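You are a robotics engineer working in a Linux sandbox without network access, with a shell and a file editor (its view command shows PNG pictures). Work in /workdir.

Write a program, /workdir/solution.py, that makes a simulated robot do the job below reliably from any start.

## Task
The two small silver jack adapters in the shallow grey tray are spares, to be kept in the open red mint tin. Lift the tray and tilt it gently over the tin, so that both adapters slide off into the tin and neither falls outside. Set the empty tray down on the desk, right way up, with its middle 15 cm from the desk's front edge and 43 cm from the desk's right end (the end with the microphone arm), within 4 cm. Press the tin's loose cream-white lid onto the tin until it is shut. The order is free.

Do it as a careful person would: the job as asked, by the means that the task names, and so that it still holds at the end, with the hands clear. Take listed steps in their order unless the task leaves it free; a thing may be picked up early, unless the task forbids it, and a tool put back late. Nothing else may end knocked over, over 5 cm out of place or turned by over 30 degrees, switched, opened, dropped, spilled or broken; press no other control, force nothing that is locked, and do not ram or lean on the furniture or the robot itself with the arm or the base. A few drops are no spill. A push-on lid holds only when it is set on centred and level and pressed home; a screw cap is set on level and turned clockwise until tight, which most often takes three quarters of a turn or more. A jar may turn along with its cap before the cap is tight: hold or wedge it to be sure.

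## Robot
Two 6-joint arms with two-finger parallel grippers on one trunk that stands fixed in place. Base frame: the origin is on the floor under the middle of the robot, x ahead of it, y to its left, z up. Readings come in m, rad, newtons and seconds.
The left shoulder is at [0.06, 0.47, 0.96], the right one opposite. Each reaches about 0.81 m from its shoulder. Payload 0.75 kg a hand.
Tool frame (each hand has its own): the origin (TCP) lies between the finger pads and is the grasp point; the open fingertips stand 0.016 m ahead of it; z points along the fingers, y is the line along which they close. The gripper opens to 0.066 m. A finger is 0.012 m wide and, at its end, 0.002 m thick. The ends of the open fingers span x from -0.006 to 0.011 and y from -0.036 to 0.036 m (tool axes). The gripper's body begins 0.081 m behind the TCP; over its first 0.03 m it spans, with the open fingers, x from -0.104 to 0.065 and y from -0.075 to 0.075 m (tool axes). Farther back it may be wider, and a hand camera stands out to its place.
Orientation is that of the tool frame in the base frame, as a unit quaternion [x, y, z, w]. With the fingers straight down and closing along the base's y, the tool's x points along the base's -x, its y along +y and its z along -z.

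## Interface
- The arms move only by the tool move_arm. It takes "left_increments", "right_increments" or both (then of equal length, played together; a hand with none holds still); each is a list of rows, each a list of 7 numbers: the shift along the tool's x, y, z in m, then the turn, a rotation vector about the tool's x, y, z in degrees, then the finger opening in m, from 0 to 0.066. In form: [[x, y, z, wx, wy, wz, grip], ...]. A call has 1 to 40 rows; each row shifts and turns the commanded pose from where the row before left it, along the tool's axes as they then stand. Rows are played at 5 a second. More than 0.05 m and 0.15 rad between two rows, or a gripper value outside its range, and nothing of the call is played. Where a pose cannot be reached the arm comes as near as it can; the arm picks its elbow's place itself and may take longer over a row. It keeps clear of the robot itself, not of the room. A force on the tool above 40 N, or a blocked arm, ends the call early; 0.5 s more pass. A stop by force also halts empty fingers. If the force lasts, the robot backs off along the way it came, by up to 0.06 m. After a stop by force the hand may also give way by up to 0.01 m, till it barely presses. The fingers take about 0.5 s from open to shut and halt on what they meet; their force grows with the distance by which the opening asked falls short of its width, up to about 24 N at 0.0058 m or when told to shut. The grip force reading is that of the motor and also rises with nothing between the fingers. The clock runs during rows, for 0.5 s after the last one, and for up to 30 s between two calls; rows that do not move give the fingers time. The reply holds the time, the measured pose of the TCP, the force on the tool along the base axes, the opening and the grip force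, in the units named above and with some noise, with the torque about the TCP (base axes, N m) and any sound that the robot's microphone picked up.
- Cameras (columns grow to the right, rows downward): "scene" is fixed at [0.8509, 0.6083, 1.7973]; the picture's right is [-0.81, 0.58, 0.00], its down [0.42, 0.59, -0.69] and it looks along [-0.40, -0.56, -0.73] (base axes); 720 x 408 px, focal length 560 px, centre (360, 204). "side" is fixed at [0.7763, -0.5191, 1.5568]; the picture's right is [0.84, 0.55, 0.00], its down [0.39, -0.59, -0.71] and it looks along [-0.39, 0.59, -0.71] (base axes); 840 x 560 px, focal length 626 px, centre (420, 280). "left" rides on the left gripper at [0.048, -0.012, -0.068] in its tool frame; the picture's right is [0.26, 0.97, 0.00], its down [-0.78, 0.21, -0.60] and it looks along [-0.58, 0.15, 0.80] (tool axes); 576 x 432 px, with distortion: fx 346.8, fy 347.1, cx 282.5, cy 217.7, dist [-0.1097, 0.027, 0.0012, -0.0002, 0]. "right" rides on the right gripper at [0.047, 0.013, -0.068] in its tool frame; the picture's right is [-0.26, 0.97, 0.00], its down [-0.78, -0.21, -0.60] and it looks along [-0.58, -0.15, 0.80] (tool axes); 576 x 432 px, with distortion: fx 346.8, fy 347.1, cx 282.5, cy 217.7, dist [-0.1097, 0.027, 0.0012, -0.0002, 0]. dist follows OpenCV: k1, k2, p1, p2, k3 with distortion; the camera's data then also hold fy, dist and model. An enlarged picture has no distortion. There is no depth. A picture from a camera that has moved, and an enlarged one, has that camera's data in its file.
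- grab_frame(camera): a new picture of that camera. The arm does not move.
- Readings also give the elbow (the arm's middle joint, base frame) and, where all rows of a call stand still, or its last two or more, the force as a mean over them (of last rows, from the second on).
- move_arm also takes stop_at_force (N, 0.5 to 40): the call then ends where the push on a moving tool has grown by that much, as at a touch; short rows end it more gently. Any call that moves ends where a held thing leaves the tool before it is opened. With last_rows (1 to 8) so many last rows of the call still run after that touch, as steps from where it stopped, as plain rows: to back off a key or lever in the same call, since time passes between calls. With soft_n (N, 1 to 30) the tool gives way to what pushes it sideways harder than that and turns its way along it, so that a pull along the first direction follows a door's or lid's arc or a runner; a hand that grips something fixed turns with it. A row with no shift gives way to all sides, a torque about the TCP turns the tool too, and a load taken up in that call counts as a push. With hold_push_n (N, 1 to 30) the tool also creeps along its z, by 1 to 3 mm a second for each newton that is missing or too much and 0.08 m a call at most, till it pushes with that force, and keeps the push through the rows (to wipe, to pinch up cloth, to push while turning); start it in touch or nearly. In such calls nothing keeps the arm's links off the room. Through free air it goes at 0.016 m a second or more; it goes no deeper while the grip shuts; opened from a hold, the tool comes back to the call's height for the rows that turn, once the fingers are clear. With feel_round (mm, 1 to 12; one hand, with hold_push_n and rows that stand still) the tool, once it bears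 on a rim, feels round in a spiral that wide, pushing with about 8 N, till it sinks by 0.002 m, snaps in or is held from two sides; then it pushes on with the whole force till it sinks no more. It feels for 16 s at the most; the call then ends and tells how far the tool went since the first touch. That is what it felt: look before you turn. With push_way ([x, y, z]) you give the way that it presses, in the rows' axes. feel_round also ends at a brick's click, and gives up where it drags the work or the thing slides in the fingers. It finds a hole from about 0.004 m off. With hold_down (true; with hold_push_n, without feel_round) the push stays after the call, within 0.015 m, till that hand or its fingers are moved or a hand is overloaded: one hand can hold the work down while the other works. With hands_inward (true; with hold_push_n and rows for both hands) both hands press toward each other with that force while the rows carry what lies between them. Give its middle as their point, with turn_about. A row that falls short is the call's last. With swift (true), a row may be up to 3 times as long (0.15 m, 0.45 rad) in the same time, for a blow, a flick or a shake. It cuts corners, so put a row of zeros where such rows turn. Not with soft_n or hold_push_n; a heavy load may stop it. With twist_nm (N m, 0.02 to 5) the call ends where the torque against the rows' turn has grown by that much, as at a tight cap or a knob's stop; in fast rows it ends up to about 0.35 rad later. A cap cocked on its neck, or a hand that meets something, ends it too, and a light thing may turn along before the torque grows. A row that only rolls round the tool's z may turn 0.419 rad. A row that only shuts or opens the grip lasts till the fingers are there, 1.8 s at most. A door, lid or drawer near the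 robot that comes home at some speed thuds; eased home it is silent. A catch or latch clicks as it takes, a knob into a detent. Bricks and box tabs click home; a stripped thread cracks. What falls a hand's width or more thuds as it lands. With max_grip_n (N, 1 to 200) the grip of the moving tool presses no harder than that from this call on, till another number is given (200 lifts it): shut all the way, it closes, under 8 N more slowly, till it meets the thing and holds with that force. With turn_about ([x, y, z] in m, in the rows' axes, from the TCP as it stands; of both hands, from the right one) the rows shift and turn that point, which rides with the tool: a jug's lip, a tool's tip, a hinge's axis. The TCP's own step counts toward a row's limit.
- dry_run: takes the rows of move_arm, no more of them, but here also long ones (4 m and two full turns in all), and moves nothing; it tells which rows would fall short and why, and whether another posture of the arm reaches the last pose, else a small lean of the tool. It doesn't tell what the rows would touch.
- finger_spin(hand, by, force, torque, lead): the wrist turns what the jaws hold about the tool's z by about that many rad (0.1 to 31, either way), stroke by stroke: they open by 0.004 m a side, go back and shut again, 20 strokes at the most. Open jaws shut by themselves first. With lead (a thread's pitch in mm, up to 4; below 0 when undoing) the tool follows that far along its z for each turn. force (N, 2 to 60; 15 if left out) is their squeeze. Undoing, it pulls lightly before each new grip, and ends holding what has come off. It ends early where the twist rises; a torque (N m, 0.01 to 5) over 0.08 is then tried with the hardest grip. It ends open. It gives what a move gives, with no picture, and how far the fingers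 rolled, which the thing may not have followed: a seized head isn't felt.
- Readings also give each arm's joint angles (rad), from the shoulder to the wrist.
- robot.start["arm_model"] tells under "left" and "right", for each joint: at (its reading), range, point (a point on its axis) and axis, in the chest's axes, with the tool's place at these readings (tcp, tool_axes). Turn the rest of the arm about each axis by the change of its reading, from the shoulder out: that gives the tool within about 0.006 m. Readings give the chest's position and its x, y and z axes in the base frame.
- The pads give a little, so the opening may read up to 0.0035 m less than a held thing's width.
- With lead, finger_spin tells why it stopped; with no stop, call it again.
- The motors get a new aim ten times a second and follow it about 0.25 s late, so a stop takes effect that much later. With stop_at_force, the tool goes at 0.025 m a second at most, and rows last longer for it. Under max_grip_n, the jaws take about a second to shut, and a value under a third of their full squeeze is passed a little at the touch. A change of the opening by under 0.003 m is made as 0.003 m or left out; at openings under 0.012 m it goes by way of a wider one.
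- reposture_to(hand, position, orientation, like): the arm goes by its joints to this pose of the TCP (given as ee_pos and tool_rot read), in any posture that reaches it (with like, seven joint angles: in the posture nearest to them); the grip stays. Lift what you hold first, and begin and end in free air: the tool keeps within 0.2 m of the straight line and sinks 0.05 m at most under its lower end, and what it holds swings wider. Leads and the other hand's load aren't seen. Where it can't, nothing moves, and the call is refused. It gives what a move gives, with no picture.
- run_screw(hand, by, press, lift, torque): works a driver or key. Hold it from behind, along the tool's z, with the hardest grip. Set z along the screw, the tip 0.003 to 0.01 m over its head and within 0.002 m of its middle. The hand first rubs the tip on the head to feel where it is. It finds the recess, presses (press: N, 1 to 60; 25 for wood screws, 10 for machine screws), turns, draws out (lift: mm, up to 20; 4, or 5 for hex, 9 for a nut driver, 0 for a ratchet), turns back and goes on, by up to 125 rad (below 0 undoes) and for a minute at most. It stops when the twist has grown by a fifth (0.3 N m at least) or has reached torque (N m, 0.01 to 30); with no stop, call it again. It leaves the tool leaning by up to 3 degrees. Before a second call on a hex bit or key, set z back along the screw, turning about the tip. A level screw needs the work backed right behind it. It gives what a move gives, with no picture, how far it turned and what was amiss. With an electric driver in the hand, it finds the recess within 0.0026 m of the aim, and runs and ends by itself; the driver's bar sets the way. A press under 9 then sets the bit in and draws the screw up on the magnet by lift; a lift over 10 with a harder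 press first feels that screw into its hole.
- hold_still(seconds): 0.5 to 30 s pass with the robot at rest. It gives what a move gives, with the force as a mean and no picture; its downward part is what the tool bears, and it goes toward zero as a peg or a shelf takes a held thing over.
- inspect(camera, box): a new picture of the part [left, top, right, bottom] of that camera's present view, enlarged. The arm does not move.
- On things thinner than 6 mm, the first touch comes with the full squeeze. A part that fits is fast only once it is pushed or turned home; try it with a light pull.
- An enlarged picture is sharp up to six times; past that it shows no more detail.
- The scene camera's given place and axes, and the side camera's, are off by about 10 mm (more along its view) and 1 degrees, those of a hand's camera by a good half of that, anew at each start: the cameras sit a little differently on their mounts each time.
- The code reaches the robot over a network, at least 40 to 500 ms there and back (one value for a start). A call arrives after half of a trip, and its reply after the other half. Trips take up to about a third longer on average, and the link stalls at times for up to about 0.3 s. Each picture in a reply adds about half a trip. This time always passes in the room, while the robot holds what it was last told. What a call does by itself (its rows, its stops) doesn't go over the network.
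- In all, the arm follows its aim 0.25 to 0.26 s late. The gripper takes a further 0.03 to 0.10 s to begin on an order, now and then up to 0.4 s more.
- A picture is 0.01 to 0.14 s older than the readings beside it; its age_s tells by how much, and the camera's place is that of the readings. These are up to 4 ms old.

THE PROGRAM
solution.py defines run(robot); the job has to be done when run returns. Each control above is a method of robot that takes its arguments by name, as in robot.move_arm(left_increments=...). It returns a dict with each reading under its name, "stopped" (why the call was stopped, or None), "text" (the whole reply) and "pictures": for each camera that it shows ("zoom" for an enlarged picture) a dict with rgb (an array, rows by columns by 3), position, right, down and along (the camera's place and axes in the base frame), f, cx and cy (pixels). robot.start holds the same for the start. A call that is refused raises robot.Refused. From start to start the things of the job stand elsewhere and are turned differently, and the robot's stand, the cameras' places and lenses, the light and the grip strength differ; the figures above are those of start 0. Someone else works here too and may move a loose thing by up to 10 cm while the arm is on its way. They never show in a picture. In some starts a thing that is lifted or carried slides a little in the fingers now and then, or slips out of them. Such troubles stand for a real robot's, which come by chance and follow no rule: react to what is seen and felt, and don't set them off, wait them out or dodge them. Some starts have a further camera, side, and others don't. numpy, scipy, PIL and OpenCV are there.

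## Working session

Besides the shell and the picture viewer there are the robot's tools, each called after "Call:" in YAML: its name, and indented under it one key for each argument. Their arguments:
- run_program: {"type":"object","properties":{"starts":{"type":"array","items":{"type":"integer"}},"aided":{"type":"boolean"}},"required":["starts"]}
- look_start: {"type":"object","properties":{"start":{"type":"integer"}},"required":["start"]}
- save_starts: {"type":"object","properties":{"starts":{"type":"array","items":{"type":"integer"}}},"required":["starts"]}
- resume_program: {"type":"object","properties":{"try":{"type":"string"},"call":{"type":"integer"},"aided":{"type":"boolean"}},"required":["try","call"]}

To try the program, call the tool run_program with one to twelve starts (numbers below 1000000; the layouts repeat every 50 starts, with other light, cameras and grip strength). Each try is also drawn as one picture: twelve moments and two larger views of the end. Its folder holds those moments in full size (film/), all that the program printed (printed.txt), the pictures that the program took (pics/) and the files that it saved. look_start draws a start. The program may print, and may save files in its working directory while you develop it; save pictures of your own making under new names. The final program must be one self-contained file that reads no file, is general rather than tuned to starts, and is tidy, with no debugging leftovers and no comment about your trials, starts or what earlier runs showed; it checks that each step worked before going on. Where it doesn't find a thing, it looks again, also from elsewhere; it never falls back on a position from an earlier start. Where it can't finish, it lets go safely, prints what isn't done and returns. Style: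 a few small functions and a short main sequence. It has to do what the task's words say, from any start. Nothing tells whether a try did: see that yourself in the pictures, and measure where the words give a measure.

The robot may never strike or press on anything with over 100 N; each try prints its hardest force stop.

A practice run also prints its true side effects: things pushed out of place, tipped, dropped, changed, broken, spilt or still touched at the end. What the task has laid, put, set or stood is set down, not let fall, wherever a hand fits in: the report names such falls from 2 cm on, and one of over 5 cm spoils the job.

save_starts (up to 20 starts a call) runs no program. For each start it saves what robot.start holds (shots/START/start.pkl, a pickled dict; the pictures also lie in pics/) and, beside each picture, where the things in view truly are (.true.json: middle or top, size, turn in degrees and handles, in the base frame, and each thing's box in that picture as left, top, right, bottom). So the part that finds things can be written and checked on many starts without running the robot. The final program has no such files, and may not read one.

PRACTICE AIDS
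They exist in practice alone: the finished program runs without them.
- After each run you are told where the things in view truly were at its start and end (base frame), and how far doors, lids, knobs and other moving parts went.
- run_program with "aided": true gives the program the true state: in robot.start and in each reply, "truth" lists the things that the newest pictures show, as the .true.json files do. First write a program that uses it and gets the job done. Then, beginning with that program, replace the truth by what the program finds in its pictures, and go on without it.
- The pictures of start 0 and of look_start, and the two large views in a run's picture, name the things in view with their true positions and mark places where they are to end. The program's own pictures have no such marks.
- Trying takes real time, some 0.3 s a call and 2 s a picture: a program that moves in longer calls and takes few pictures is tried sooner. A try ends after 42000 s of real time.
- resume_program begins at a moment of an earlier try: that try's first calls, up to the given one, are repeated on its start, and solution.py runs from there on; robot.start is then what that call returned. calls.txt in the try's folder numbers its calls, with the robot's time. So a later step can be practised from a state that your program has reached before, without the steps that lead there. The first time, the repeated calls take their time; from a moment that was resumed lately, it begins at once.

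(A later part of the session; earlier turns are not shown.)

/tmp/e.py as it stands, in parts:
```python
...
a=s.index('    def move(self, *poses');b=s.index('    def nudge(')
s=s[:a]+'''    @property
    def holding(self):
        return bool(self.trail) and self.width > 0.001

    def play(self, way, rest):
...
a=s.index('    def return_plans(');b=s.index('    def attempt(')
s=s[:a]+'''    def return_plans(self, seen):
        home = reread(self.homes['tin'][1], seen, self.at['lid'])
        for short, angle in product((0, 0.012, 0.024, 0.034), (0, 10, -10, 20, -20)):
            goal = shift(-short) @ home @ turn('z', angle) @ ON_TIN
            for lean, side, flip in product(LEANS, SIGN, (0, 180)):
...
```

Call:
run_program:
  starts: [343,344,345,346,347,348,349,350,351,352,353,354]

```text
start 343: the program ran to its end; ended at 506 s after 316 calls; force stops 0; side effects: none; picture: runs/085_start343/film.png
truly, at the start (base frame, m): badge blank tray middle [0.5, -0.13, 0.807], turned -90.0 degrees; mint tin middle [0.424, 0.034, 0.835], turned 104.0 degrees; jack adapter middle [0.5, -0.146, 0.809], turned -90.0 degrees; jack adapter middle [0.509, -0.121, 0.809], turned -90.0 degrees; studio desk top [0.52, 0.04, 0.8], turned -90.0 degrees; microphone boom middle [0.522, -0.286, 1.223], turned to 45.0 degrees (shut -5.0, open 45.0); mint tin lid middle [0.5, 0.15, 0.806], turned -90.0 degrees; headphones middle [0.521, 0.395, 0.842], turned -70.0 degrees
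truly, at the end (base frame, m): badge blank tray middle [0.479, -0.252, 0.807], turned -113.0 degrees; mint tin middle [0.435, 0.028, 0.835], turned 103.0 degrees; jack adapter middle [0.432, 0.043, 0.819], turned 11.0 degrees; jack adapter middle [0.439, 0.02, 0.808], turned 147.0 degrees; studio desk top [0.52, 0.04, 0.8], turned -90.0 degrees; headphones middle [0.521, 0.395, 0.842], turned -70.0 degrees; microphone arm middle [0.395, -0.579, 0.965], turned to -20.0 degrees (shut -20.0, open 80.0); mint tin lid middle [0.435, 0.028, 0.876], turned -76.0 degrees; computer mouse middle [0.44, -0.43, 0.679], turned -98.0 degrees; microphone boom middle [0.522, -0.286, 1.223], turned to 45.0 degrees (shut -5.0, open 45.0); right arrow key middle [0.367, -0.041, 0.678], slid to -0.0 (shut 0.0, open 0.002); down arrow key middle [0.367, -0.022, 0.678], slid to -0.0 (shut 0.0, open 0.002); up arrow key middle [0.387, -0.022, 0.678], slid to -0.0 (shut 0.0, open 0.002); headphone lead middle [0.495, 0.573, 0.808]; computer keyboard middle [0.409, 0.12, 0.667], turned -90.0 degrees; left arrow key middle [0.367, -0.002, 0.678], slid to -0.0 (shut 0.0, open 0.002)
truly, parts that move: microphone boom turns from -5 (shut) to 45 (open) degrees: 45 at the start, 45 to 45 on the way, 45 at the end; microphone arm turns from -20 (shut) to 80 (open) degrees: -20 at the start, -20 to -20 on the way, -20 at the end; function key slides from 0 (shut) to 2 (open) mm: -0 at the start, -0 to -0 on the way, -0 at the end; left alt key slides from 0 (shut) to 2 (open) mm: -0 at the start, -0 to -0 on the way, -0 at the end; space bar slides from 0 (shut) to 2 (open) mm: -0 at the start, -0 to -0 on the way, -0 at the end; left control key slides from 0 (shut) to 2 (open) mm: -0 at the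 start, -0 to -0 on the way, -0 at the end; right alt key slides from 0 (shut) to 2 (open) mm: -0 at the start, -0 to -0 on the way, -0 at the end; right control key slides from 0 (shut) to 2 (open) mm: -0 at the start, -0 to -0 on the way, -0 at the end
The job is done.

start 344: the program ran to its end; ended at 463 s after 317 calls; force stops 0; side effects: none; picture: runs/085_start344/film.png
truly, at the start (base frame, m): badge blank tray middle [0.4, -0.13, 0.807], turned -90.0 degrees; mint tin middle [0.483, 0.118, 0.835], turned 94.0 degrees; jack adapter middle [0.4, -0.146, 0.809], turned -90.0 degrees; jack adapter middle [0.409, -0.121, 0.809], turned -90.0 degrees; studio desk top [0.42, 0.04, 0.8], turned -90.0 degrees; microphone boom middle [0.422, -0.286, 1.223], turned to 45.0 degrees (shut -5.0, open 45.0); mint tin lid middle [0.4, 0.15, 0.806], turned -90.0 degrees; gate pedal footswitch middle [0.566, -0.142, 0.847], slid to -0.0 (shut 0.0, open 0.004); headphones middle [0.421, 0.395, 0.842], turned -70.0 degrees; chorus pedal footswitch middle [0.596, -0.067, 0.847], slid to -0.0 (shut 0.0, open 0.004); preamp power switch middle [0.632, -0.239, 0.911], turned to 38.0 degrees (shut 0.0, open 38.0); gate pedal middle [0.6, -0.145, 0.82], turned -95.0 degrees; pick box lid middle [0.62, 0.015, 0.849], turned -78.0 degrees
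truly, at the end (base frame, m): badge blank tray middle [0.393, -0.25, 0.807], turned -114.0 degrees; mint tin middle [0.49, 0.118, 0.835], turned 94.0 degrees; jack adapter middle [0.485, 0.123, 0.808], turned 90.0 degrees; jack adapter middle [0.497, 0.12, 0.808], turned 93.0 degrees; studio desk top [0.42, 0.04, 0.8], turned -90.0 degrees; headphones middle [0.421, 0.395, 0.842], turned -70.0 degrees; microphone arm middle [0.295, -0.579, 0.965], turned to -20.0 degrees (shut -20.0, open 80.0); microphone boom middle [0.422, -0.286, 1.223], turned to 45.0 degrees (shut -5.0, open 45.0); mint tin lid middle [0.49, 0.118, 0.876], turned -86.0 degrees; right arrow key middle [0.267, -0.041, 0.678], slid to -0.0 (shut 0.0, open 0.002); headphone lead middle [0.395, 0.573, 0.808]; gate pedal footswitch middle [0.566, -0.142, 0.847], slid to -0.0 (shut 0.0, open 0.004); down arrow key middle [0.267, -0.022, 0.678], slid to -0.0 (shut 0.0, open 0.002); computer keyboard middle [0.309, 0.12, 0.667], turned -90.0 degrees; left arrow key middle [0.267, -0.002, 0.678], slid to -0.0 (shut 0.0, open 0.002); preamp power switch middle [0.632, -0.239, 0.911], turned to 38.0 degrees (shut 0.0, open 38.0)
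truly, parts that move: microphone boom turns from -5 (shut) to 45 (open) degrees: 45 at the start, 45 to 45 on the way, 45 at the end; gate pedal footswitch slides from 0 (shut) to 4 (open) mm: -0 at the start, -0 to -0 on the way, -0 at the end; chorus pedal footswitch slides from 0 (shut) to 4 (open) mm: -0 at the start, -0 to -0 on the way, -0 at the end; preamp power switch turns from 0 (shut) to 38 (open) degrees: 38 at the start, 38 to 38 on the way, 38 at the end; microphone arm turns from -20 (shut) to 80 (open) degrees: -20 at the start, -20 to -20 on the way, -20 at the end; monitor controller mono switch turns from 0 (shut) to 38 (open) degrees: -0 at the start, -0 to -0 on the way, -0 at the end; function key slides from 0 (shut) to 2 (open) mm: -0 at the start, -0 to -0 on the way, -0 at the end; left alt key slides from 0 (shut) to 2 (open) mm: -0 at the start, -0 to -0 on the way, -0 at the end
The job is done.

start 345: the program ran to its end; ended at 1268 s after 993 calls; force stops 0; side effects: none; picture: runs/085_start345/film.png
truly, at the start (base frame, m): badge blank tray middle [0.45, -0.13, 0.807], turned -90.0 degrees; mint tin middle [0.556, -0.031, 0.835], turned 62.0 degrees; jack adapter middle [0.45, -0.146, 0.809], turned -90.0 degrees; jack adapter middle [0.459, -0.121, 0.809], turned -90.0 degrees; studio desk top [0.47, 0.04, 0.8], turned -90.0 degrees; microphone boom middle [0.472, -0.286, 1.223], turned to 45.0 degrees (shut -5.0, open 45.0); mint tin lid middle [0.45, 0.15, 0.806], turned -90.0 degrees; headphones middle [0.471, 0.394, 0.842], turned -70.0 degrees
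truly, at the end (base frame, m): badge blank tray middle [0.44, -0.245, 0.807], turned -117.0 degrees; mint tin middle [0.561, -0.029, 0.835], turned 63.0 degrees; jack adapter middle [0.577, -0.191, 0.804], turned -7.0 degrees; jack adapter middle [0.556, -0.033, 0.808], turned 19.0 degrees; studio desk top [0.47, 0.04, 0.8], turned -90.0 degrees; headphones middle [0.471, 0.394, 0.842], turned -70.0 degrees; microphone arm middle [0.344, -0.579, 0.965], turned to -20.0 degrees (shut -20.0, open 80.0); microphone boom middle [0.472, -0.286, 1.223], turned to 45.0 degrees (shut -5.0, open 45.0); computer mouse middle [0.39, -0.43, 0.679], turned -98.0 degrees; right arrow key middle [0.317, -0.041, 0.678], slid to -0.0 (shut 0.0, open 0.002); headphone lead middle [0.446, 0.573, 0.808]; down arrow key middle [0.317, -0.022, 0.678], slid to -0.0 (shut 0.0, open 0.002); left arrow key middle [0.317, -0.002, 0.678], slid to -0.0 (shut 0.0, open 0.002); computer keyboard middle [0.359, 0.12, 0.667], turned -90.0 degrees; right control key middle [0.317, 0.054, 0.678], slid to -0.0 (shut 0.0, open 0.002); mint tin lid middle [0.561, -0.029, 0.876], turned -118.0 degrees
truly, parts that move: microphone boom turns from -5 (shut) to 45 (open) degrees: 45 at the start, 45 to 45 on the way, 45 at the end; microphone arm turns from -20 (shut) to 80 (open) degrees: -20 at the start, -20 to -20 on the way, -20 at the end; right arrow key slides from 0 (shut) to 2 (open) mm: -0 at the start, -0 to -0 on the way, -0 at the end; function key slides from 0 (shut) to 2 (open) mm: -0 at the start, -0 to -0 on the way, -0 at the end; left alt key slides from 0 (shut) to 2 (open) mm: -0 at the start, -0 to -0 on the way, -0 at the end; space bar slides from 0 (shut) to 2 (open) mm: -0 at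 the start, -0 to -0 on the way, -0 at the end; left control key slides from 0 (shut) to 2 (open) mm: -0 at the start, -0 to -0 on the way, -0 at the end; left shift key slides from 0 (shut) to 2 (open) mm: -0 at the start, -0 to -0 on the way, -0 at the end
Trouble: the right arm has stopped in row 11 (right hand): the held thing left the tool; the commanded pose is now the measured one.
Trouble: the right hand has missed its grasp.
Trouble: the right hand feels nothing to rest on.
Trouble: the right hand has missed its grasp.
Trouble: the right hand has missed its grasp.
Trouble: the right arm has stopped in row 5 (right hand): the held thing left the tool; the commanded pose is now the measured one.
Trouble: the tin is not seen where it should be.
Trouble: the adapters are not both seen in the tin.
All steps are done, but the adapters could not both be made out in the tin.

start 346: the program ran to its end; ended at 440 s after 344 calls; force stops 0; side effects: none; picture: runs/085_start346/film.png
truly, at the start (base frame, m): badge blank tray middle [0.45, -0.08, 0.807], turned -90.0 degrees; mint tin middle [0.529, 0.141, 0.835], turned -70.0 degrees; jack adapter middle [0.45, -0.096, 0.809], turned -90.0 degrees; jack adapter middle [0.459, -0.071, 0.809], turned -90.0 degrees; studio desk top [0.47, 0.09, 0.8], turned -90.0 degrees; microphone boom middle [0.472, -0.236, 1.223], turned to 45.0 degrees (shut -5.0, open 45.0); mint tin lid middle [0.45, 0.2, 0.806], turned -90.0 degrees; headphones middle [0.471, 0.445, 0.842], turned -70.0 degrees; gate pedal footswitch middle [0.616, -0.092, 0.847], slid to -0.0 (shut 0.0, open 0.004)
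truly, at the end (base frame, m): badge blank tray middle [0.43, -0.205, 0.807], turned -114.0 degrees; mint tin middle [0.534, 0.143, 0.835], turned -71.0 degrees; jack adapter middle [0.522, 0.132, 0.813], turned 117.0 degrees; jack adapter middle [0.538, 0.136, 0.808], turned 148.0 degrees; studio desk top [0.47, 0.09, 0.8], turned -90.0 degrees; microphone arm middle [0.345, -0.529, 0.965], turned to -20.0 degrees (shut -20.0, open 80.0); headphones middle [0.471, 0.445, 0.842], turned -70.0 degrees; computer mouse middle [0.39, -0.38, 0.679], turned -98.0 degrees; microphone boom middle [0.472, -0.236, 1.223], turned to 45.0 degrees (shut -5.0, open 45.0); mint tin lid middle [0.534, 0.143, 0.876], turned -70.0 degrees; vocal microphone lead middle [0.498, -0.558, 0.824]; headphone lead middle [0.445, 0.623, 0.808]
truly, parts that move: microphone boom turns from -5 (shut) to 45 (open) degrees: 45 at the start, 45 to 45 on the way, 45 at the end; gate pedal footswitch slides from 0 (shut) to 4 (open) mm: -0 at the start, -0 to -0 on the way, -0 at the end; microphone arm turns from -20 (shut) to 80 (open) degrees: -20 at the start, -20 to -20 on the way, -20 at the end; space bar slides from 0 (shut) to 2 (open) mm: -0 at the start, -0 to -0 on the way, -0 at the end; n key slides from 0 (shut) to 2 (open) mm: -0 at the start, -0 to -0 on the way, -0 at the end; m key slides from 0 (shut) to 2 (open) mm: -0 at the start, -0 to -0 on the way, -0 at the end; b key slides from 0 (shut) to 2 (open) mm: -0 at the start, -0 to -0 on the way, -0 at the end; comma key slides from 0 (shut) to 2 (open) mm: -0 at the start, -0 to -0 on the way, -0 at the end
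Trouble: the tin is not seen where it should be.
The job is done.

start 347: the program ran to its end; ended at 432 s after 328 calls; force stops 0; side effects: none; picture: runs/085_start347/film.png
truly, at the start (base frame, m): badge blank tray middle [0.45, -0.13, 0.807], turned -90.0 degrees; mint tin middle [0.401, 0.032, 0.835], turned -177.0 degrees; jack adapter middle [0.45, -0.146, 0.809], turned -90.0 degrees; jack adapter middle [0.459, -0.121, 0.809], turned -90.0 degrees; studio desk top [0.47, 0.04, 0.8], turned -90.0 degrees; microphone boom middle [0.472, -0.286, 1.223], turned to 45.0 degrees (shut -5.0, open 45.0); mint tin lid middle [0.45, 0.15, 0.806], turned -90.0 degrees; headphones middle [0.471, 0.394, 0.842], turned -70.0 degrees; gate pedal footswitch middle [0.616, -0.142, 0.847], slid to -0.0 (shut 0.0, open 0.004)
truly, at the end (base frame, m): badge blank tray middle [0.446, -0.242, 0.807], turned -116.0 degrees; mint tin middle [0.402, 0.027, 0.835], turned -179.0 degrees; jack adapter middle [0.408, 0.014, 0.808], turned -7.0 degrees; jack adapter middle [0.4, 0.036, 0.808], turned -173.0 degrees; studio desk top [0.47, 0.04, 0.8], turned -90.0 degrees; headphones middle [0.471, 0.394, 0.842], turned -70.0 degrees; microphone arm middle [0.344, -0.579, 0.965], turned to -20.0 degrees (shut -20.0, open 80.0); mint tin lid middle [0.402, 0.027, 0.876], turned 3.0 degrees; microphone boom middle [0.472, -0.286, 1.223], turned to 45.0 degrees (shut -5.0, open 45.0); computer mouse middle [0.39, -0.43, 0.679], turned -98.0 degrees; space bar middle [0.317, 0.16, 0.678], slid to -0.0 (shut 0.0, open 0.002); right arrow key middle [0.317, -0.041, 0.678], slid to -0.0 (shut 0.0, open 0.002); down arrow key middle [0.317, -0.022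, 0.678], slid to -0.0 (shut 0.0, open 0.002); headphone lead middle [0.446, 0.573, 0.808]; right alt key middle [0.317, 0.084, 0.678], slid to -0.0 (shut 0.0, open 0.002); up arrow key middle [0.337, -0.022, 0.678], slid to -0.0 (shut 0.0, open 0.002)
truly, parts that move: microphone boom turns from -5 (shut) to 45 (open) degrees: 45 at the start, 45 to 45 on the way, 45 at the end; gate pedal footswitch slides from 0 (shut) to 4 (open) mm: -0 at the start, -0 to -0 on the way, -0 at the end; microphone arm turns from -20 (shut) to 80 (open) degrees: -20 at the start, -20 to -20 on the way, -20 at the end; right arrow key slides from 0 (shut) to 2 (open) mm: -0 at the start, -0 to -0 on the way, -0 at the end; function key slides from 0 (shut) to 2 (open) mm: -0 at the start, -0 to -0 on the way, -0 at the end; space bar slides from 0 (shut) to 2 (open) mm: -0 at the start, -0 to -0 on the way, -0 at the end; left alt key slides from 0 (shut) to 2 (open) mm: -0 at the start, -0 to -0 on the way, -0 at the end; left control key slides from 0 (shut) to 2 (open) mm: -0 at the start, -0 to -0 on the way, -0 at the end
The job is done.

start 348: the program ran to its end; ended at 417 s after 352 calls; force stops 0; side effects: none; picture: runs/085_start348/film.png
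truly, at the start (base frame, m): badge blank tray middle [0.45, -0.13, 0.807], turned -90.0 degrees; mint tin middle [0.557, 0.135, 0.835], turned 78.0 degrees; jack adapter middle [0.45, -0.146, 0.809], turned -90.0 degrees; jack adapter middle [0.459, -0.121, 0.809], turned -90.0 degrees; studio desk top [0.47, 0.04, 0.8], turned -90.0 degrees; microphone boom middle [0.472, -0.286, 1.223], turned to 45.0 degrees (shut -5.0, open 45.0); mint tin lid middle [0.45, 0.15, 0.806], turned -90.0 degrees; headphones middle [0.471, 0.394, 0.842], turned -70.0 degrees; gate pedal footswitch middle [0.616, -0.142, 0.847], slid to -0.0 (shut 0.0, open 0.004)
truly, at the end (base frame, m): badge blank tray middle [0.432, -0.251, 0.807], turned -114.0 degrees; mint tin middle [0.568, 0.135, 0.835], turned 89.0 degrees; jack adapter middle [0.584, 0.14, 0.808], turned 88.0 degrees; jack adapter middle [0.555, 0.136, 0.808], turned 98.0 degrees; studio desk top [0.47, 0.04, 0.8], turned -90.0 degrees; headphones middle [0.471, 0.394, 0.842], turned -70.0 degrees; microphone arm middle [0.344, -0.579, 0.965], turned to -20.0 degrees (shut -20.0, open 80.0); microphone boom middle [0.472, -0.286, 1.223], turned to 45.0 degrees (shut -5.0, open 45.0); computer mouse middle [0.39, -0.43, 0.679], turned -98.0 degrees; right arrow key middle [0.317, -0.041, 0.678], slid to -0.0 (shut 0.0, open 0.002); mint tin lid middle [0.568, 0.135, 0.876], turned -94.0 degrees; headphone lead middle [0.446, 0.573, 0.808]; down arrow key middle [0.317, -0.022, 0.678], slid to -0.0 (shut 0.0, open 0.002); computer keyboard middle [0.359, 0.12, 0.667], turned -90.0 degrees; left arrow key middle [0.317, -0.002, 0.678], slid to -0.0 (shut 0.0, open 0.002); gate pedal footswitch middle [0.616, -0.142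, 0.847], slid to -0.0 (shut 0.0, open 0.004)
truly, parts that move: microphone boom turns from -5 (shut) to 45 (open) degrees: 45 at the start, 45 to 45 on the way, 45 at the end; gate pedal footswitch slides from 0 (shut) to 4 (open) mm: -0 at the start, -0 to -0 on the way, -0 at the end; microphone arm turns from -20 (shut) to 80 (open) degrees: -20 at the start, -20 to -20 on the way, -20 at the end; right arrow key slides from 0 (shut) to 2 (open) mm: -0 at the start, -0 to -0 on the way, -0 at the end; down arrow key slides from 0 (shut) to 2 (open) mm: -0 at the start, -0 to -0 on the way, -0 at the end; function key slides from 0 (shut) to 2 (open) mm: -0 at the start, -0 to -0 on the way, -0 at the end; left alt key slides from 0 (shut) to 2 (open) mm: -0 at the start, -0 to -0 on the way, -0 at the end; c key slides from 0 (shut) to 2 (open) mm: -0 at the start, -0 to -0 on the way, -0 at the end
The job is done.

start 349: the program ran to its end; ended at 470 s after 359 calls; force stops 0; side effects: none; picture: runs/085_start349/film.png
truly, at the start (base frame, m): badge blank tray middle [0.4, -0.08, 0.807], turned -90.0 degrees; mint tin middle [0.486, 0.18, 0.835], turned -89.0 degrees; jack adapter middle [0.4, -0.096, 0.809], turned -90.0 degrees; jack adapter middle [0.409, -0.071, 0.809], turned -90.0 degrees; studio desk top [0.42, 0.09, 0.8], turned -90.0 degrees; microphone boom middle [0.422, -0.236, 1.223], turned to 45.0 degrees (shut -5.0, open 45.0); mint tin lid middle [0.4, 0.2, 0.806], turned -90.0 degrees; headphones middle [0.421, 0.445, 0.842], turned -70.0 degrees; gate pedal footswitch middle [0.566, -0.092, 0.847], slid to -0.0 (shut 0.0, open 0.004); chorus pedal footswitch middle [0.596, -0.017, 0.847], slid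 to -0.0 (shut 0.0, open 0.004); preamp power switch middle [0.632, -0.189, 0.911], turned to 38.0 degrees (shut 0.0, open 38.0); gate pedal middle [0.6, -0.095, 0.82], turned -95.0 degrees; preamp phantom switch middle [0.632, -0.234, 0.902], turned to -0.0 degrees (shut 0.0, open 38.0)
truly, at the end (base frame, m): badge blank tray middle [0.376, -0.201, 0.807], turned -117.0 degrees; mint tin middle [0.494, 0.178, 0.835], turned -87.0 degrees; jack adapter middle [0.494, 0.174, 0.808], turned 84.0 degrees; jack adapter middle [0.478, 0.174, 0.808], turned 94.0 degrees; studio desk top [0.42, 0.09, 0.8], turned -90.0 degrees; microphone arm middle [0.295, -0.529, 0.965], turned to -20.0 degrees (shut -20.0, open 80.0); headphones middle [0.421, 0.445, 0.842], turned -70.0 degrees; mint tin lid middle [0.494, 0.178, 0.876], turned -89.0 degrees; microphone boom middle [0.422, -0.236, 1.223], turned to 45.0 degrees (shut -5.0, open 45.0); space bar middle [0.267, 0.21, 0.678], slid to -0.0 (shut 0.0, open 0.002); right alt key middle [0.267, 0.134, 0.678], slid to -0.0 (shut 0.0, open 0.002); computer keyboard middle [0.309, 0.17, 0.667], turned -90.0 degrees; right control key middle [0.267, 0.104, 0.678], slid to -0.0 (shut 0.0, open 0.002); vocal microphone lead middle [0.448, -0.558, 0.824]; gate pedal footswitch middle [0.566, -0.092, 0.847], slid to -0.0 (shut 0.0, open 0.004); right arrow key middle [0.267, 0.009, 0.678], slid to -0.0 (shut 0.0, open 0.002)
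truly, parts that move: microphone boom turns from -5 (shut) to 45 (open) degrees: 45 at the start, 45 to 45 on the way, 45 at the end; gate pedal footswitch slides from 0 (shut) to 4 (open) mm: -0 at the start, -0 to -0 on the way, -0 at the end; chorus pedal footswitch slides from 0 (shut) to 4 (open) mm: -0 at the start, -0 to -0 on the way, -0 at the end; preamp power switch turns from 0 (shut) to 38 (open) degrees: 38 at the start, 38 to 38 on the way, 38 at the end; preamp phantom switch turns from 0 (shut) to 38 (open) degrees: -0 at the start, -0 to -0 on the way, -0 at the end; microphone arm turns from -20 (shut) to 80 (open) degrees: -20 at the start, -20 to -20 on the way, -20 at the end; space bar slides from 0 (shut) to 2 (open) mm: -0 at the start, -0 to -0 on the way, -0 at the end; function key slides from 0 (shut) to 2 (open) mm: -0 at the start, -0 to -0 on the way, -0 at the end
The job is done.

start 350: the program ran to its end; ended at 438 s after 363 calls; force stops 0; side effects: none; picture: runs/085_start350/film.png
truly, at the start (base frame, m): badge blank tray middle [0.5, -0.18, 0.807], turned -90.0 degrees; mint tin middle [0.623, 0.044, 0.835], turned 93.0 degrees; jack adapter middle [0.5, -0.196, 0.809], turned -90.0 degrees; jack adapter middle [0.509, -0.171, 0.809], turned -90.0 degrees; studio desk top [0.52, -0.01, 0.8], turned -90.0 degrees; microphone boom middle [0.522, -0.336, 1.223], turned to 45.0 degrees (shut -5.0, open 45.0); mint tin lid middle [0.5, 0.1, 0.806], turned -90.0 degrees; headphones middle [0.521, 0.345, 0.842], turned -70.0 degrees
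truly, at the end (base frame, m): badge blank tray middle [0.495, -0.297, 0.807], turned -111.0 degrees; mint tin middle [0.619, 0.046, 0.835], turned 112.0 degrees; jack adapter middle [0.596, 0.061, 0.827], turned 47.0 degrees; jack adapter middle [0.616, 0.044, 0.808], turned 109.0 degrees; studio desk top [0.52, -0.01, 0.8], turned -90.0 degrees; headphones middle [0.521, 0.345, 0.842], turned -70.0 degrees; right arrow key middle [0.367, -0.091, 0.678], slid to -0.0 (shut 0.0, open 0.002); microphone arm middle [0.395, -0.629, 0.965], turned to -20.0 degrees (shut -20.0, open 80.0); down arrow key middle [0.367, -0.072, 0.678], slid to -0.0 (shut 0.0, open 0.002); microphone boom middle [0.522, -0.336, 1.223], turned to 45.0 degrees (shut -5.0, open 45.0); up arrow key middle [0.387, -0.072, 0.678], slid to -0.0 (shut 0.0, open 0.002); headphone lead middle [0.495, 0.523, 0.808]; left arrow key middle [0.367, -0.052, 0.678], slid to -0.0 (shut 0.0, open 0.002); computer mouse middle [0.44, -0.48, 0.679], turned -98.0 degrees; right shift key middle [0.391, -0.006, 0.678], slid to -0.0 (shut 0.0, open 0.002); enter key middle [0.412, -0.013, 0.678], slid to -0.0 (shut 0.0, open 0.002)
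truly, parts that move: microphone boom turns from -5 (shut) to 45 (open) degrees: 45 at the start, 45 to 45 on the way, 45 at the end; right arrow key slides from 0 (shut) to 2 (open) mm: -0 at the start, -0 to -0 on the way, -0 at the end; left alt key slides from 0 (shut) to 2 (open) mm: -0 at the start, -0 to -0 on the way, -0 at the end; function key slides from 0 (shut) to 2 (open) mm: -0 at the start, -0 to -0 on the way, -0 at the end; left control key slides from 0 (shut) to 2 (open) mm: -0 at the start, -0 to -0 on the way, -0 at the end; space bar slides from 0 (shut) to 2 (open) mm: -0 at the start, -0 to -0 on the way, -0 at the end; right alt key slides from 0 (shut) to 2 (open) mm: -0 at the start, -0 to -0 on the way, -0 at the end; slash key slides from 0 (shut) to 2 (open) mm: -0 at the start, -0 to -0 on the way, -0 at the end
The job is done.

start 351: the program ran to its end; ended at 436 s after 320 calls; force stops 0; side effects: none; picture: runs/085_start351/film.png
truly, at the start (base frame, m): badge blank tray middle [0.5, -0.13, 0.807], turned -90.0 degrees; mint tin middle [0.579, 0.003, 0.835], turned 19.0 degrees; jack adapter middle [0.5, -0.146, 0.809], turned -90.0 degrees; jack adapter middle [0.509, -0.121, 0.809], turned -90.0 degrees; studio desk top [0.52, 0.04, 0.8], turned -90.0 degrees; microphone boom middle [0.522, -0.286, 1.223], turned to 45.0 degrees (shut -5.0, open 45.0); mint tin lid middle [0.5, 0.15, 0.806], turned -90.0 degrees; microphone arm middle [0.395, -0.579, 0.965], turned to -20.0 degrees (shut -20.0, open 80.0)
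truly, at the end (base frame, m): badge blank tray middle [0.492, -0.242, 0.807], turned -114.0 degrees; mint tin middle [0.575, 0.005, 0.835], turned 28.0 degrees; jack adapter middle [0.583, -0.009, 0.808], turned 25.0 degrees; jack adapter middle [0.564, 0.019, 0.808], turned -152.0 degrees; studio desk top [0.52, 0.04, 0.8], turned -90.0 degrees; headphones middle [0.521, 0.395, 0.842], turned -70.0 degrees; microphone arm middle [0.395, -0.579, 0.965], turned to -20.0 degrees (shut -20.0, open 80.0); computer mouse middle [0.44, -0.43, 0.679], turned -98.0 degrees; microphone boom middle [0.522, -0.286, 1.223], turned to 45.0 degrees (shut -5.0, open 45.0); right arrow key middle [0.367, -0.041, 0.678], slid to -0.0 (shut 0.0, open 0.002); down arrow key middle [0.367, -0.022, 0.678], slid to -0.0 (shut 0.0, open 0.002); up arrow key middle [0.387, -0.022, 0.678], slid to -0.0 (shut 0.0, open 0.002); left arrow key middle [0.367, -0.002, 0.678], slid to -0.0 (shut 0.0, open 0.002); computer keyboard middle [0.409, 0.12, 0.667], turned -90.0 degrees; headphone lead middle [0.495, 0.573, 0.808]
truly, parts that move: microphone boom turns from -5 (shut) to 45 (open) degrees: 45 at the start, 45 to 45 on the way, 45 at the end; microphone arm turns from -20 (shut) to 80 (open) degrees: -20 at the start, -20 to -20 on the way, -20 at the end; function key slides from 0 (shut) to 2 (open) mm: -0 at the start, -0 to -0 on the way, -0 at the end; space bar slides from 0 (shut) to 2 (open) mm: -0 at the start, -0 to -0 on the way, -0 at the end; left alt key slides from 0 (shut) to 2 (open) mm: -0 at the start, -0 to -0 on the way, -0 at the end; left control key slides from 0 (shut) to 2 (open) mm: -0 at the start, -0 to -0 on the way, -0 at the end; right alt key slides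 from 0 (shut) to 2 (open) mm: -0 at the start, -0 to -0 on the way, -0 at the end; slash key slides from 0 (shut) to 2 (open) mm: -0 at the start, -0 to -0 on the way, -0 at the end
The job is done.

start 352: the program ran to its end; ended at 432 s after 327 calls; force stops 0; side effects: none; picture: runs/085_start352/film.png
truly, at the start (base frame, m): badge blank tray middle [0.4, -0.18, 0.807], turned -90.0 degrees; mint tin middle [0.509, 0.019, 0.835], turned 78.0 degrees; jack adapter middle [0.4, -0.196, 0.809], turned -90.0 degrees; jack adapter middle [0.409, -0.171, 0.809], turned -90.0 degrees; studio desk top [0.42, -0.01, 0.8], turned -90.0 degrees; microphone boom middle [0.422, -0.336, 1.223], turned to 45.0 degrees (shut -5.0, open 45.0); mint tin lid middle [0.4, 0.1, 0.806], turned -90.0 degrees; gate pedal footswitch middle [0.566, -0.192, 0.847], slid to -0.0 (shut 0.0, open 0.004); preamp power switch middle [0.632, -0.29, 0.911], turned to 38.0 degrees (shut 0.0, open 38.0); chorus pedal footswitch middle [0.596, -0.117, 0.847], slid to -0.0 (shut 0.0, open 0.004); headphones middle [0.421, 0.345, 0.842], turned -70.0 degrees; preamp phantom switch middle [0.632, -0.335, 0.902], turned to -0.0 degrees (shut 0.0, open 38.0); gate pedal middle [0.6, -0.195, 0.82], turned -95.0 degrees; gate pedal depth knob middle [0.633, -0.213, 0.848], turned to 108.0 degrees (shut 0.0, open 270.0); gate pedal level knob middle [0.635, -0.183, 0.848], turned to 108.0 degrees (shut 0.0, open 270.0); pick box lid middle [0.62, -0.035, 0.849], turned -78.0 degrees
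truly, at the end (base frame, m): badge blank tray middle [0.371, -0.286, 0.807], turned -114.0 degrees; mint tin middle [0.515, 0.025, 0.835], turned 77.0 degrees; jack adapter middle [0.508, 0.028, 0.808], turned 94.0 degrees; jack adapter middle [0.521, 0.03, 0.808], turned 99.0 degrees; studio desk top [0.42, -0.01, 0.8], turned -90.0 degrees; headphones middle [0.421, 0.345, 0.842], turned -70.0 degrees; microphone boom middle [0.422, -0.336, 1.223], turned to 45.0 degrees (shut -5.0, open 45.0); headphone lead middle [0.395, 0.523, 0.808]; left control key middle [0.267, 0.236, 0.678], slid to -0.0 (shut 0.0, open 0.002); right arrow key middle [0.267, -0.091, 0.678], slid to -0.0 (shut 0.0, open 0.002); microphone arm middle [0.295, -0.629, 0.965], turned to -20.0 degrees (shut -20.0, open 80.0); left alt key middle [0.267, 0.207, 0.678], slid to -0.0 (shut 0.0, open 0.002); function key middle [0.267, 0.182, 0.678], slid to -0.0 (shut 0.0, open 0.002); down arrow key middle [0.267, -0.072, 0.678], slid to -0.0 (shut 0.0, open 0.002); left arrow key middle [0.267, -0.052, 0.678], slid to -0.0 (shut 0.0, open 0.002); gate pedal footswitch middle [0.566, -0.192, 0.847], slid to -0.0 (shut 0.0, open 0.004)
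truly, parts that move: microphone boom turns from -5 (shut) to 45 (open) degrees: 45 at the start, 45 to 45 on the way, 45 at the end; gate pedal footswitch slides from 0 (shut) to 4 (open) mm: -0 at the start, -0 to -0 on the way, -0 at the end; preamp power switch turns from 0 (shut) to 38 (open) degrees: 38 at the start, 38 to 38 on the way, 38 at the end; chorus pedal footswitch slides from 0 (shut) to 4 (open) mm: -0 at the start, -0 to -0 on the way, -0 at the end; preamp phantom switch turns from 0 (shut) to 38 (open) degrees: -0 at the start, -0 to -0 on the way, -0 at the end; gate pedal depth knob turns from 0 (shut) to 270 (open) degrees: 108 at the start, 108 to 108 on the way, 108 at the end; gate pedal level knob turns from 0 (shut) to 270 (open) degrees: 108 at the start, 108 to 108 on the way, 108 at the end; microphone arm turns from -20 (shut) to 80 (open) degrees: -20 at the start, -20 to -20 on the way, -20 at the end
The job is done.

start 353: the program ran to its end; ended at 418 s after 348 calls; force stops 0; side effects: none; picture: runs/085_start353/film.png
truly, at the start (base frame, m): badge blank tray middle [0.45, -0.13, 0.807], turned -90.0 degrees; mint tin middle [0.351, 0.049, 0.835], turned 151.0 degrees; jack adapter middle [0.45, -0.146, 0.809], turned -90.0 degrees; jack adapter middle [0.459, -0.121, 0.809], turned -90.0 degrees; studio desk top [0.47, 0.04, 0.8], turned -90.0 degrees; microphone boom middle [0.472, -0.286, 1.223], turned to 45.0 degrees (shut -5.0, open 45.0); mint tin lid middle [0.45, 0.15, 0.806], turned -90.0 degrees; gate pedal footswitch middle [0.616, -0.142, 0.847], slid to -0.0 (shut 0.0, open 0.004); headphones middle [0.471, 0.394, 0.842], turned -70.0 degrees; preamp power switch middle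 [0.682, -0.24, 0.911], turned to 38.0 degrees (shut 0.0, open 38.0); microphone arm middle [0.344, -0.579, 0.965], turned to -20.0 degrees (shut -20.0, open 80.0); chorus pedal footswitch middle [0.646, -0.068, 0.847], slid to -0.0 (shut 0.0, open 0.004); preamp phantom switch middle [0.682, -0.285, 0.902], turned to -0.0 degrees (shut 0.0, open 38.0)
truly, at the end (base frame, m): badge blank tray middle [0.449, -0.251, 0.807], turned -120.0 degrees; mint tin middle [0.355, 0.05, 0.835], turned 151.0 degrees; jack adapter middle [0.357, 0.064, 0.808], turned 159.0 degrees; jack adapter middle [0.346, 0.043, 0.808], turned 146.0 degrees; studio desk top [0.47, 0.04, 0.8], turned -90.0 degrees; headphones middle [0.471, 0.394, 0.842], turned -70.0 degrees; mint tin lid middle [0.355, 0.05, 0.876], turned -28.0 degrees; microphone arm middle [0.344, -0.579, 0.965], turned to -20.0 degrees (shut -20.0, open 80.0); microphone boom middle [0.472, -0.286, 1.223], turned to 45.0 degrees (shut -5.0, open 45.0); computer mouse middle [0.39, -0.43, 0.679], turned -98.0 degrees; right arrow key middle [0.317, -0.041, 0.678], slid to -0.0 (shut 0.0, open 0.002); headphone lead middle [0.446, 0.573, 0.808]; down arrow key middle [0.317, -0.022, 0.678], slid to -0.0 (shut 0.0, open 0.002); up arrow key middle [0.337, -0.022, 0.678], slid to -0.0 (shut 0.0, open 0.002); right alt key middle [0.317, 0.084, 0.678], slid to -0.0 (shut 0.0, open 0.002); computer keyboard middle [0.359, 0.12, 0.667], turned -90.0 degrees
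truly, parts that move: microphone boom turns from -5 (shut) to 45 (open) degrees: 45 at the start, 45 to 45 on the way, 45 at the end; gate pedal footswitch slides from 0 (shut) to 4 (open) mm: -0 at the start, -0 to -0 on the way, -0 at the end; preamp power switch turns from 0 (shut) to 38 (open) degrees: 38 at the start, 38 to 38 on the way, 38 at the end; microphone arm turns from -20 (shut) to 80 (open) degrees: -20 at the start, -20 to -20 on the way, -20 at the end; chorus pedal footswitch slides from 0 (shut) to 4 (open) mm: -0 at the start, -0 to -0 on the way, -0 at the end; preamp phantom switch turns from 0 (shut) to 38 (open) degrees: -0 at the start, -0 to -0 on the way, -0 at the end; left arrow key slides from 0 (shut) to 2 (open) mm: -0 at the start, -0 to -0 on the way, -0 at the end; right arrow key slides from 0 (shut) to 2 (open) mm: -0 at the start, -0 to -0 on the way, -0 at the end
Trouble: the tin is not seen where it should be.
The job is done.

start 354: the program ran to its end; ended at 586 s after 479 calls; force stops 0; side effects: none; picture: runs/085_start354/film.png
truly, at the start (base frame, m): badge blank tray middle [0.4, -0.18, 0.807], turned -90.0 degrees; mint tin middle [0.514, 0.035, 0.835], turned 129.0 degrees; jack adapter middle [0.4, -0.196, 0.809], turned -90.0 degrees; jack adapter middle [0.409, -0.171, 0.809], turned -90.0 degrees; studio desk top [0.42, -0.01, 0.8], turned -90.0 degrees; microphone boom middle [0.422, -0.336, 1.223], turned to 45.0 degrees (shut -5.0, open 45.0); mint tin lid middle [0.4, 0.1, 0.806], turned -90.0 degrees; headphones middle [0.421, 0.345, 0.842], turned -70.0 degrees; gate pedal footswitch middle [0.566, -0.192, 0.847], slid to -0.0 (shut 0.0, open 0.004); chorus pedal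 footswitch middle [0.596, -0.117, 0.847], slid to -0.0 (shut 0.0, open 0.004); preamp power switch middle [0.632, -0.29, 0.911], turned to 38.0 degrees (shut 0.0, open 38.0); gate pedal middle [0.6, -0.195, 0.82], turned -95.0 degrees; preamp phantom switch middle [0.632, -0.335, 0.902], turned to -0.0 degrees (shut 0.0, open 38.0); gate pedal depth knob middle [0.633, -0.213, 0.848], turned to 108.0 degrees (shut 0.0, open 270.0); gate pedal level knob middle [0.635, -0.183, 0.848], turned to 108.0 degrees (shut 0.0, open 270.0); pick box lid middle [0.62, -0.035, 0.849], turned -78.0 degrees
truly, at the end (base frame, m): badge blank tray middle [0.388, -0.312, 0.807], turned -114.0 degrees; mint tin middle [0.525, 0.034, 0.835], turned 132.0 degrees; jack adapter middle [0.524, 0.041, 0.808], turned -85.0 degrees; jack adapter middle [0.516, 0.042, 0.813], turned -100.0 degrees; studio desk top [0.42, -0.01, 0.8], turned -90.0 degrees; headphones middle [0.421, 0.345, 0.842], turned -70.0 degrees; microphone boom middle [0.422, -0.336, 1.223], turned to 45.0 degrees (shut -5.0, open 45.0); headphone lead middle [0.395, 0.523, 0.808]; left control key middle [0.267, 0.236, 0.678], slid to -0.0 (shut 0.0, open 0.002); right arrow key middle [0.267, -0.091, 0.678], slid to -0.0 (shut 0.0, open 0.002); left alt key middle [0.267, 0.207, 0.678], slid to -0.0 (shut 0.0, open 0.002); function key middle [0.267, 0.182, 0.678], slid to -0.0 (shut 0.0, open 0.002); down arrow key middle [0.267, -0.072, 0.678], slid to -0.0 (shut 0.0, open 0.002); microphone arm middle [0.295, -0.629, 0.965], turned to -20.0 degrees (shut -20.0, open 80.0); left arrow key middle [0.267, -0.052, 0.678], slid to -0.0 (shut 0.0, open 0.002); gate pedal footswitch middle [0.566, -0.192, 0.847],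 slid to -0.0 (shut 0.0, open 0.004)
truly, parts that move: microphone boom turns from -5 (shut) to 45 (open) degrees: 45 at the start, 45 to 45 on the way, 45 at the end; gate pedal footswitch slides from 0 (shut) to 4 (open) mm: -0 at the start, -0 to -0 on the way, -0 at the end; chorus pedal footswitch slides from 0 (shut) to 4 (open) mm: -0 at the start, -0 to -0 on the way, -0 at the end; preamp power switch turns from 0 (shut) to 38 (open) degrees: 38 at the start, 38 to 38 on the way, 38 at the end; preamp phantom switch turns from 0 (shut) to 38 (open) degrees: -0 at the start, -0 to -0 on the way, -0 at the end; gate pedal depth knob turns from 0 (shut) to 270 (open) degrees: 108 at the start, 108 to 108 on the way, 108 at the end; gate pedal level knob turns from 0 (shut) to 270 (open) degrees: 108 at the start, 108 to 108 on the way, 108 at the end; right arrow key slides from 0 (shut) to 2 (open) mm: -0 at the start, -0 to -0 on the way, -0 at the end
Trouble: the adapters are not both seen in the tin.
Trouble: the left hand has missed its grasp.
All steps are done, but the adapters could not both be made out in the tin.
```

```bash
cd /workdir && cmp solution.py final_v17.py && echo same && python3 - <<'E'
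import cv2,numpy as np
ims=[]
for s in (350,351,352,354):
    im=cv2.imread(f'runs/085_start{s}/film.png');im=im[600:1000].copy();cv2.putText(im,str(s),(5,40),0,1,(0,255,0),2);ims.append(im)
cv2.imwrite('v/a.png',np.vstack(ims))
E
```

```text
same
```

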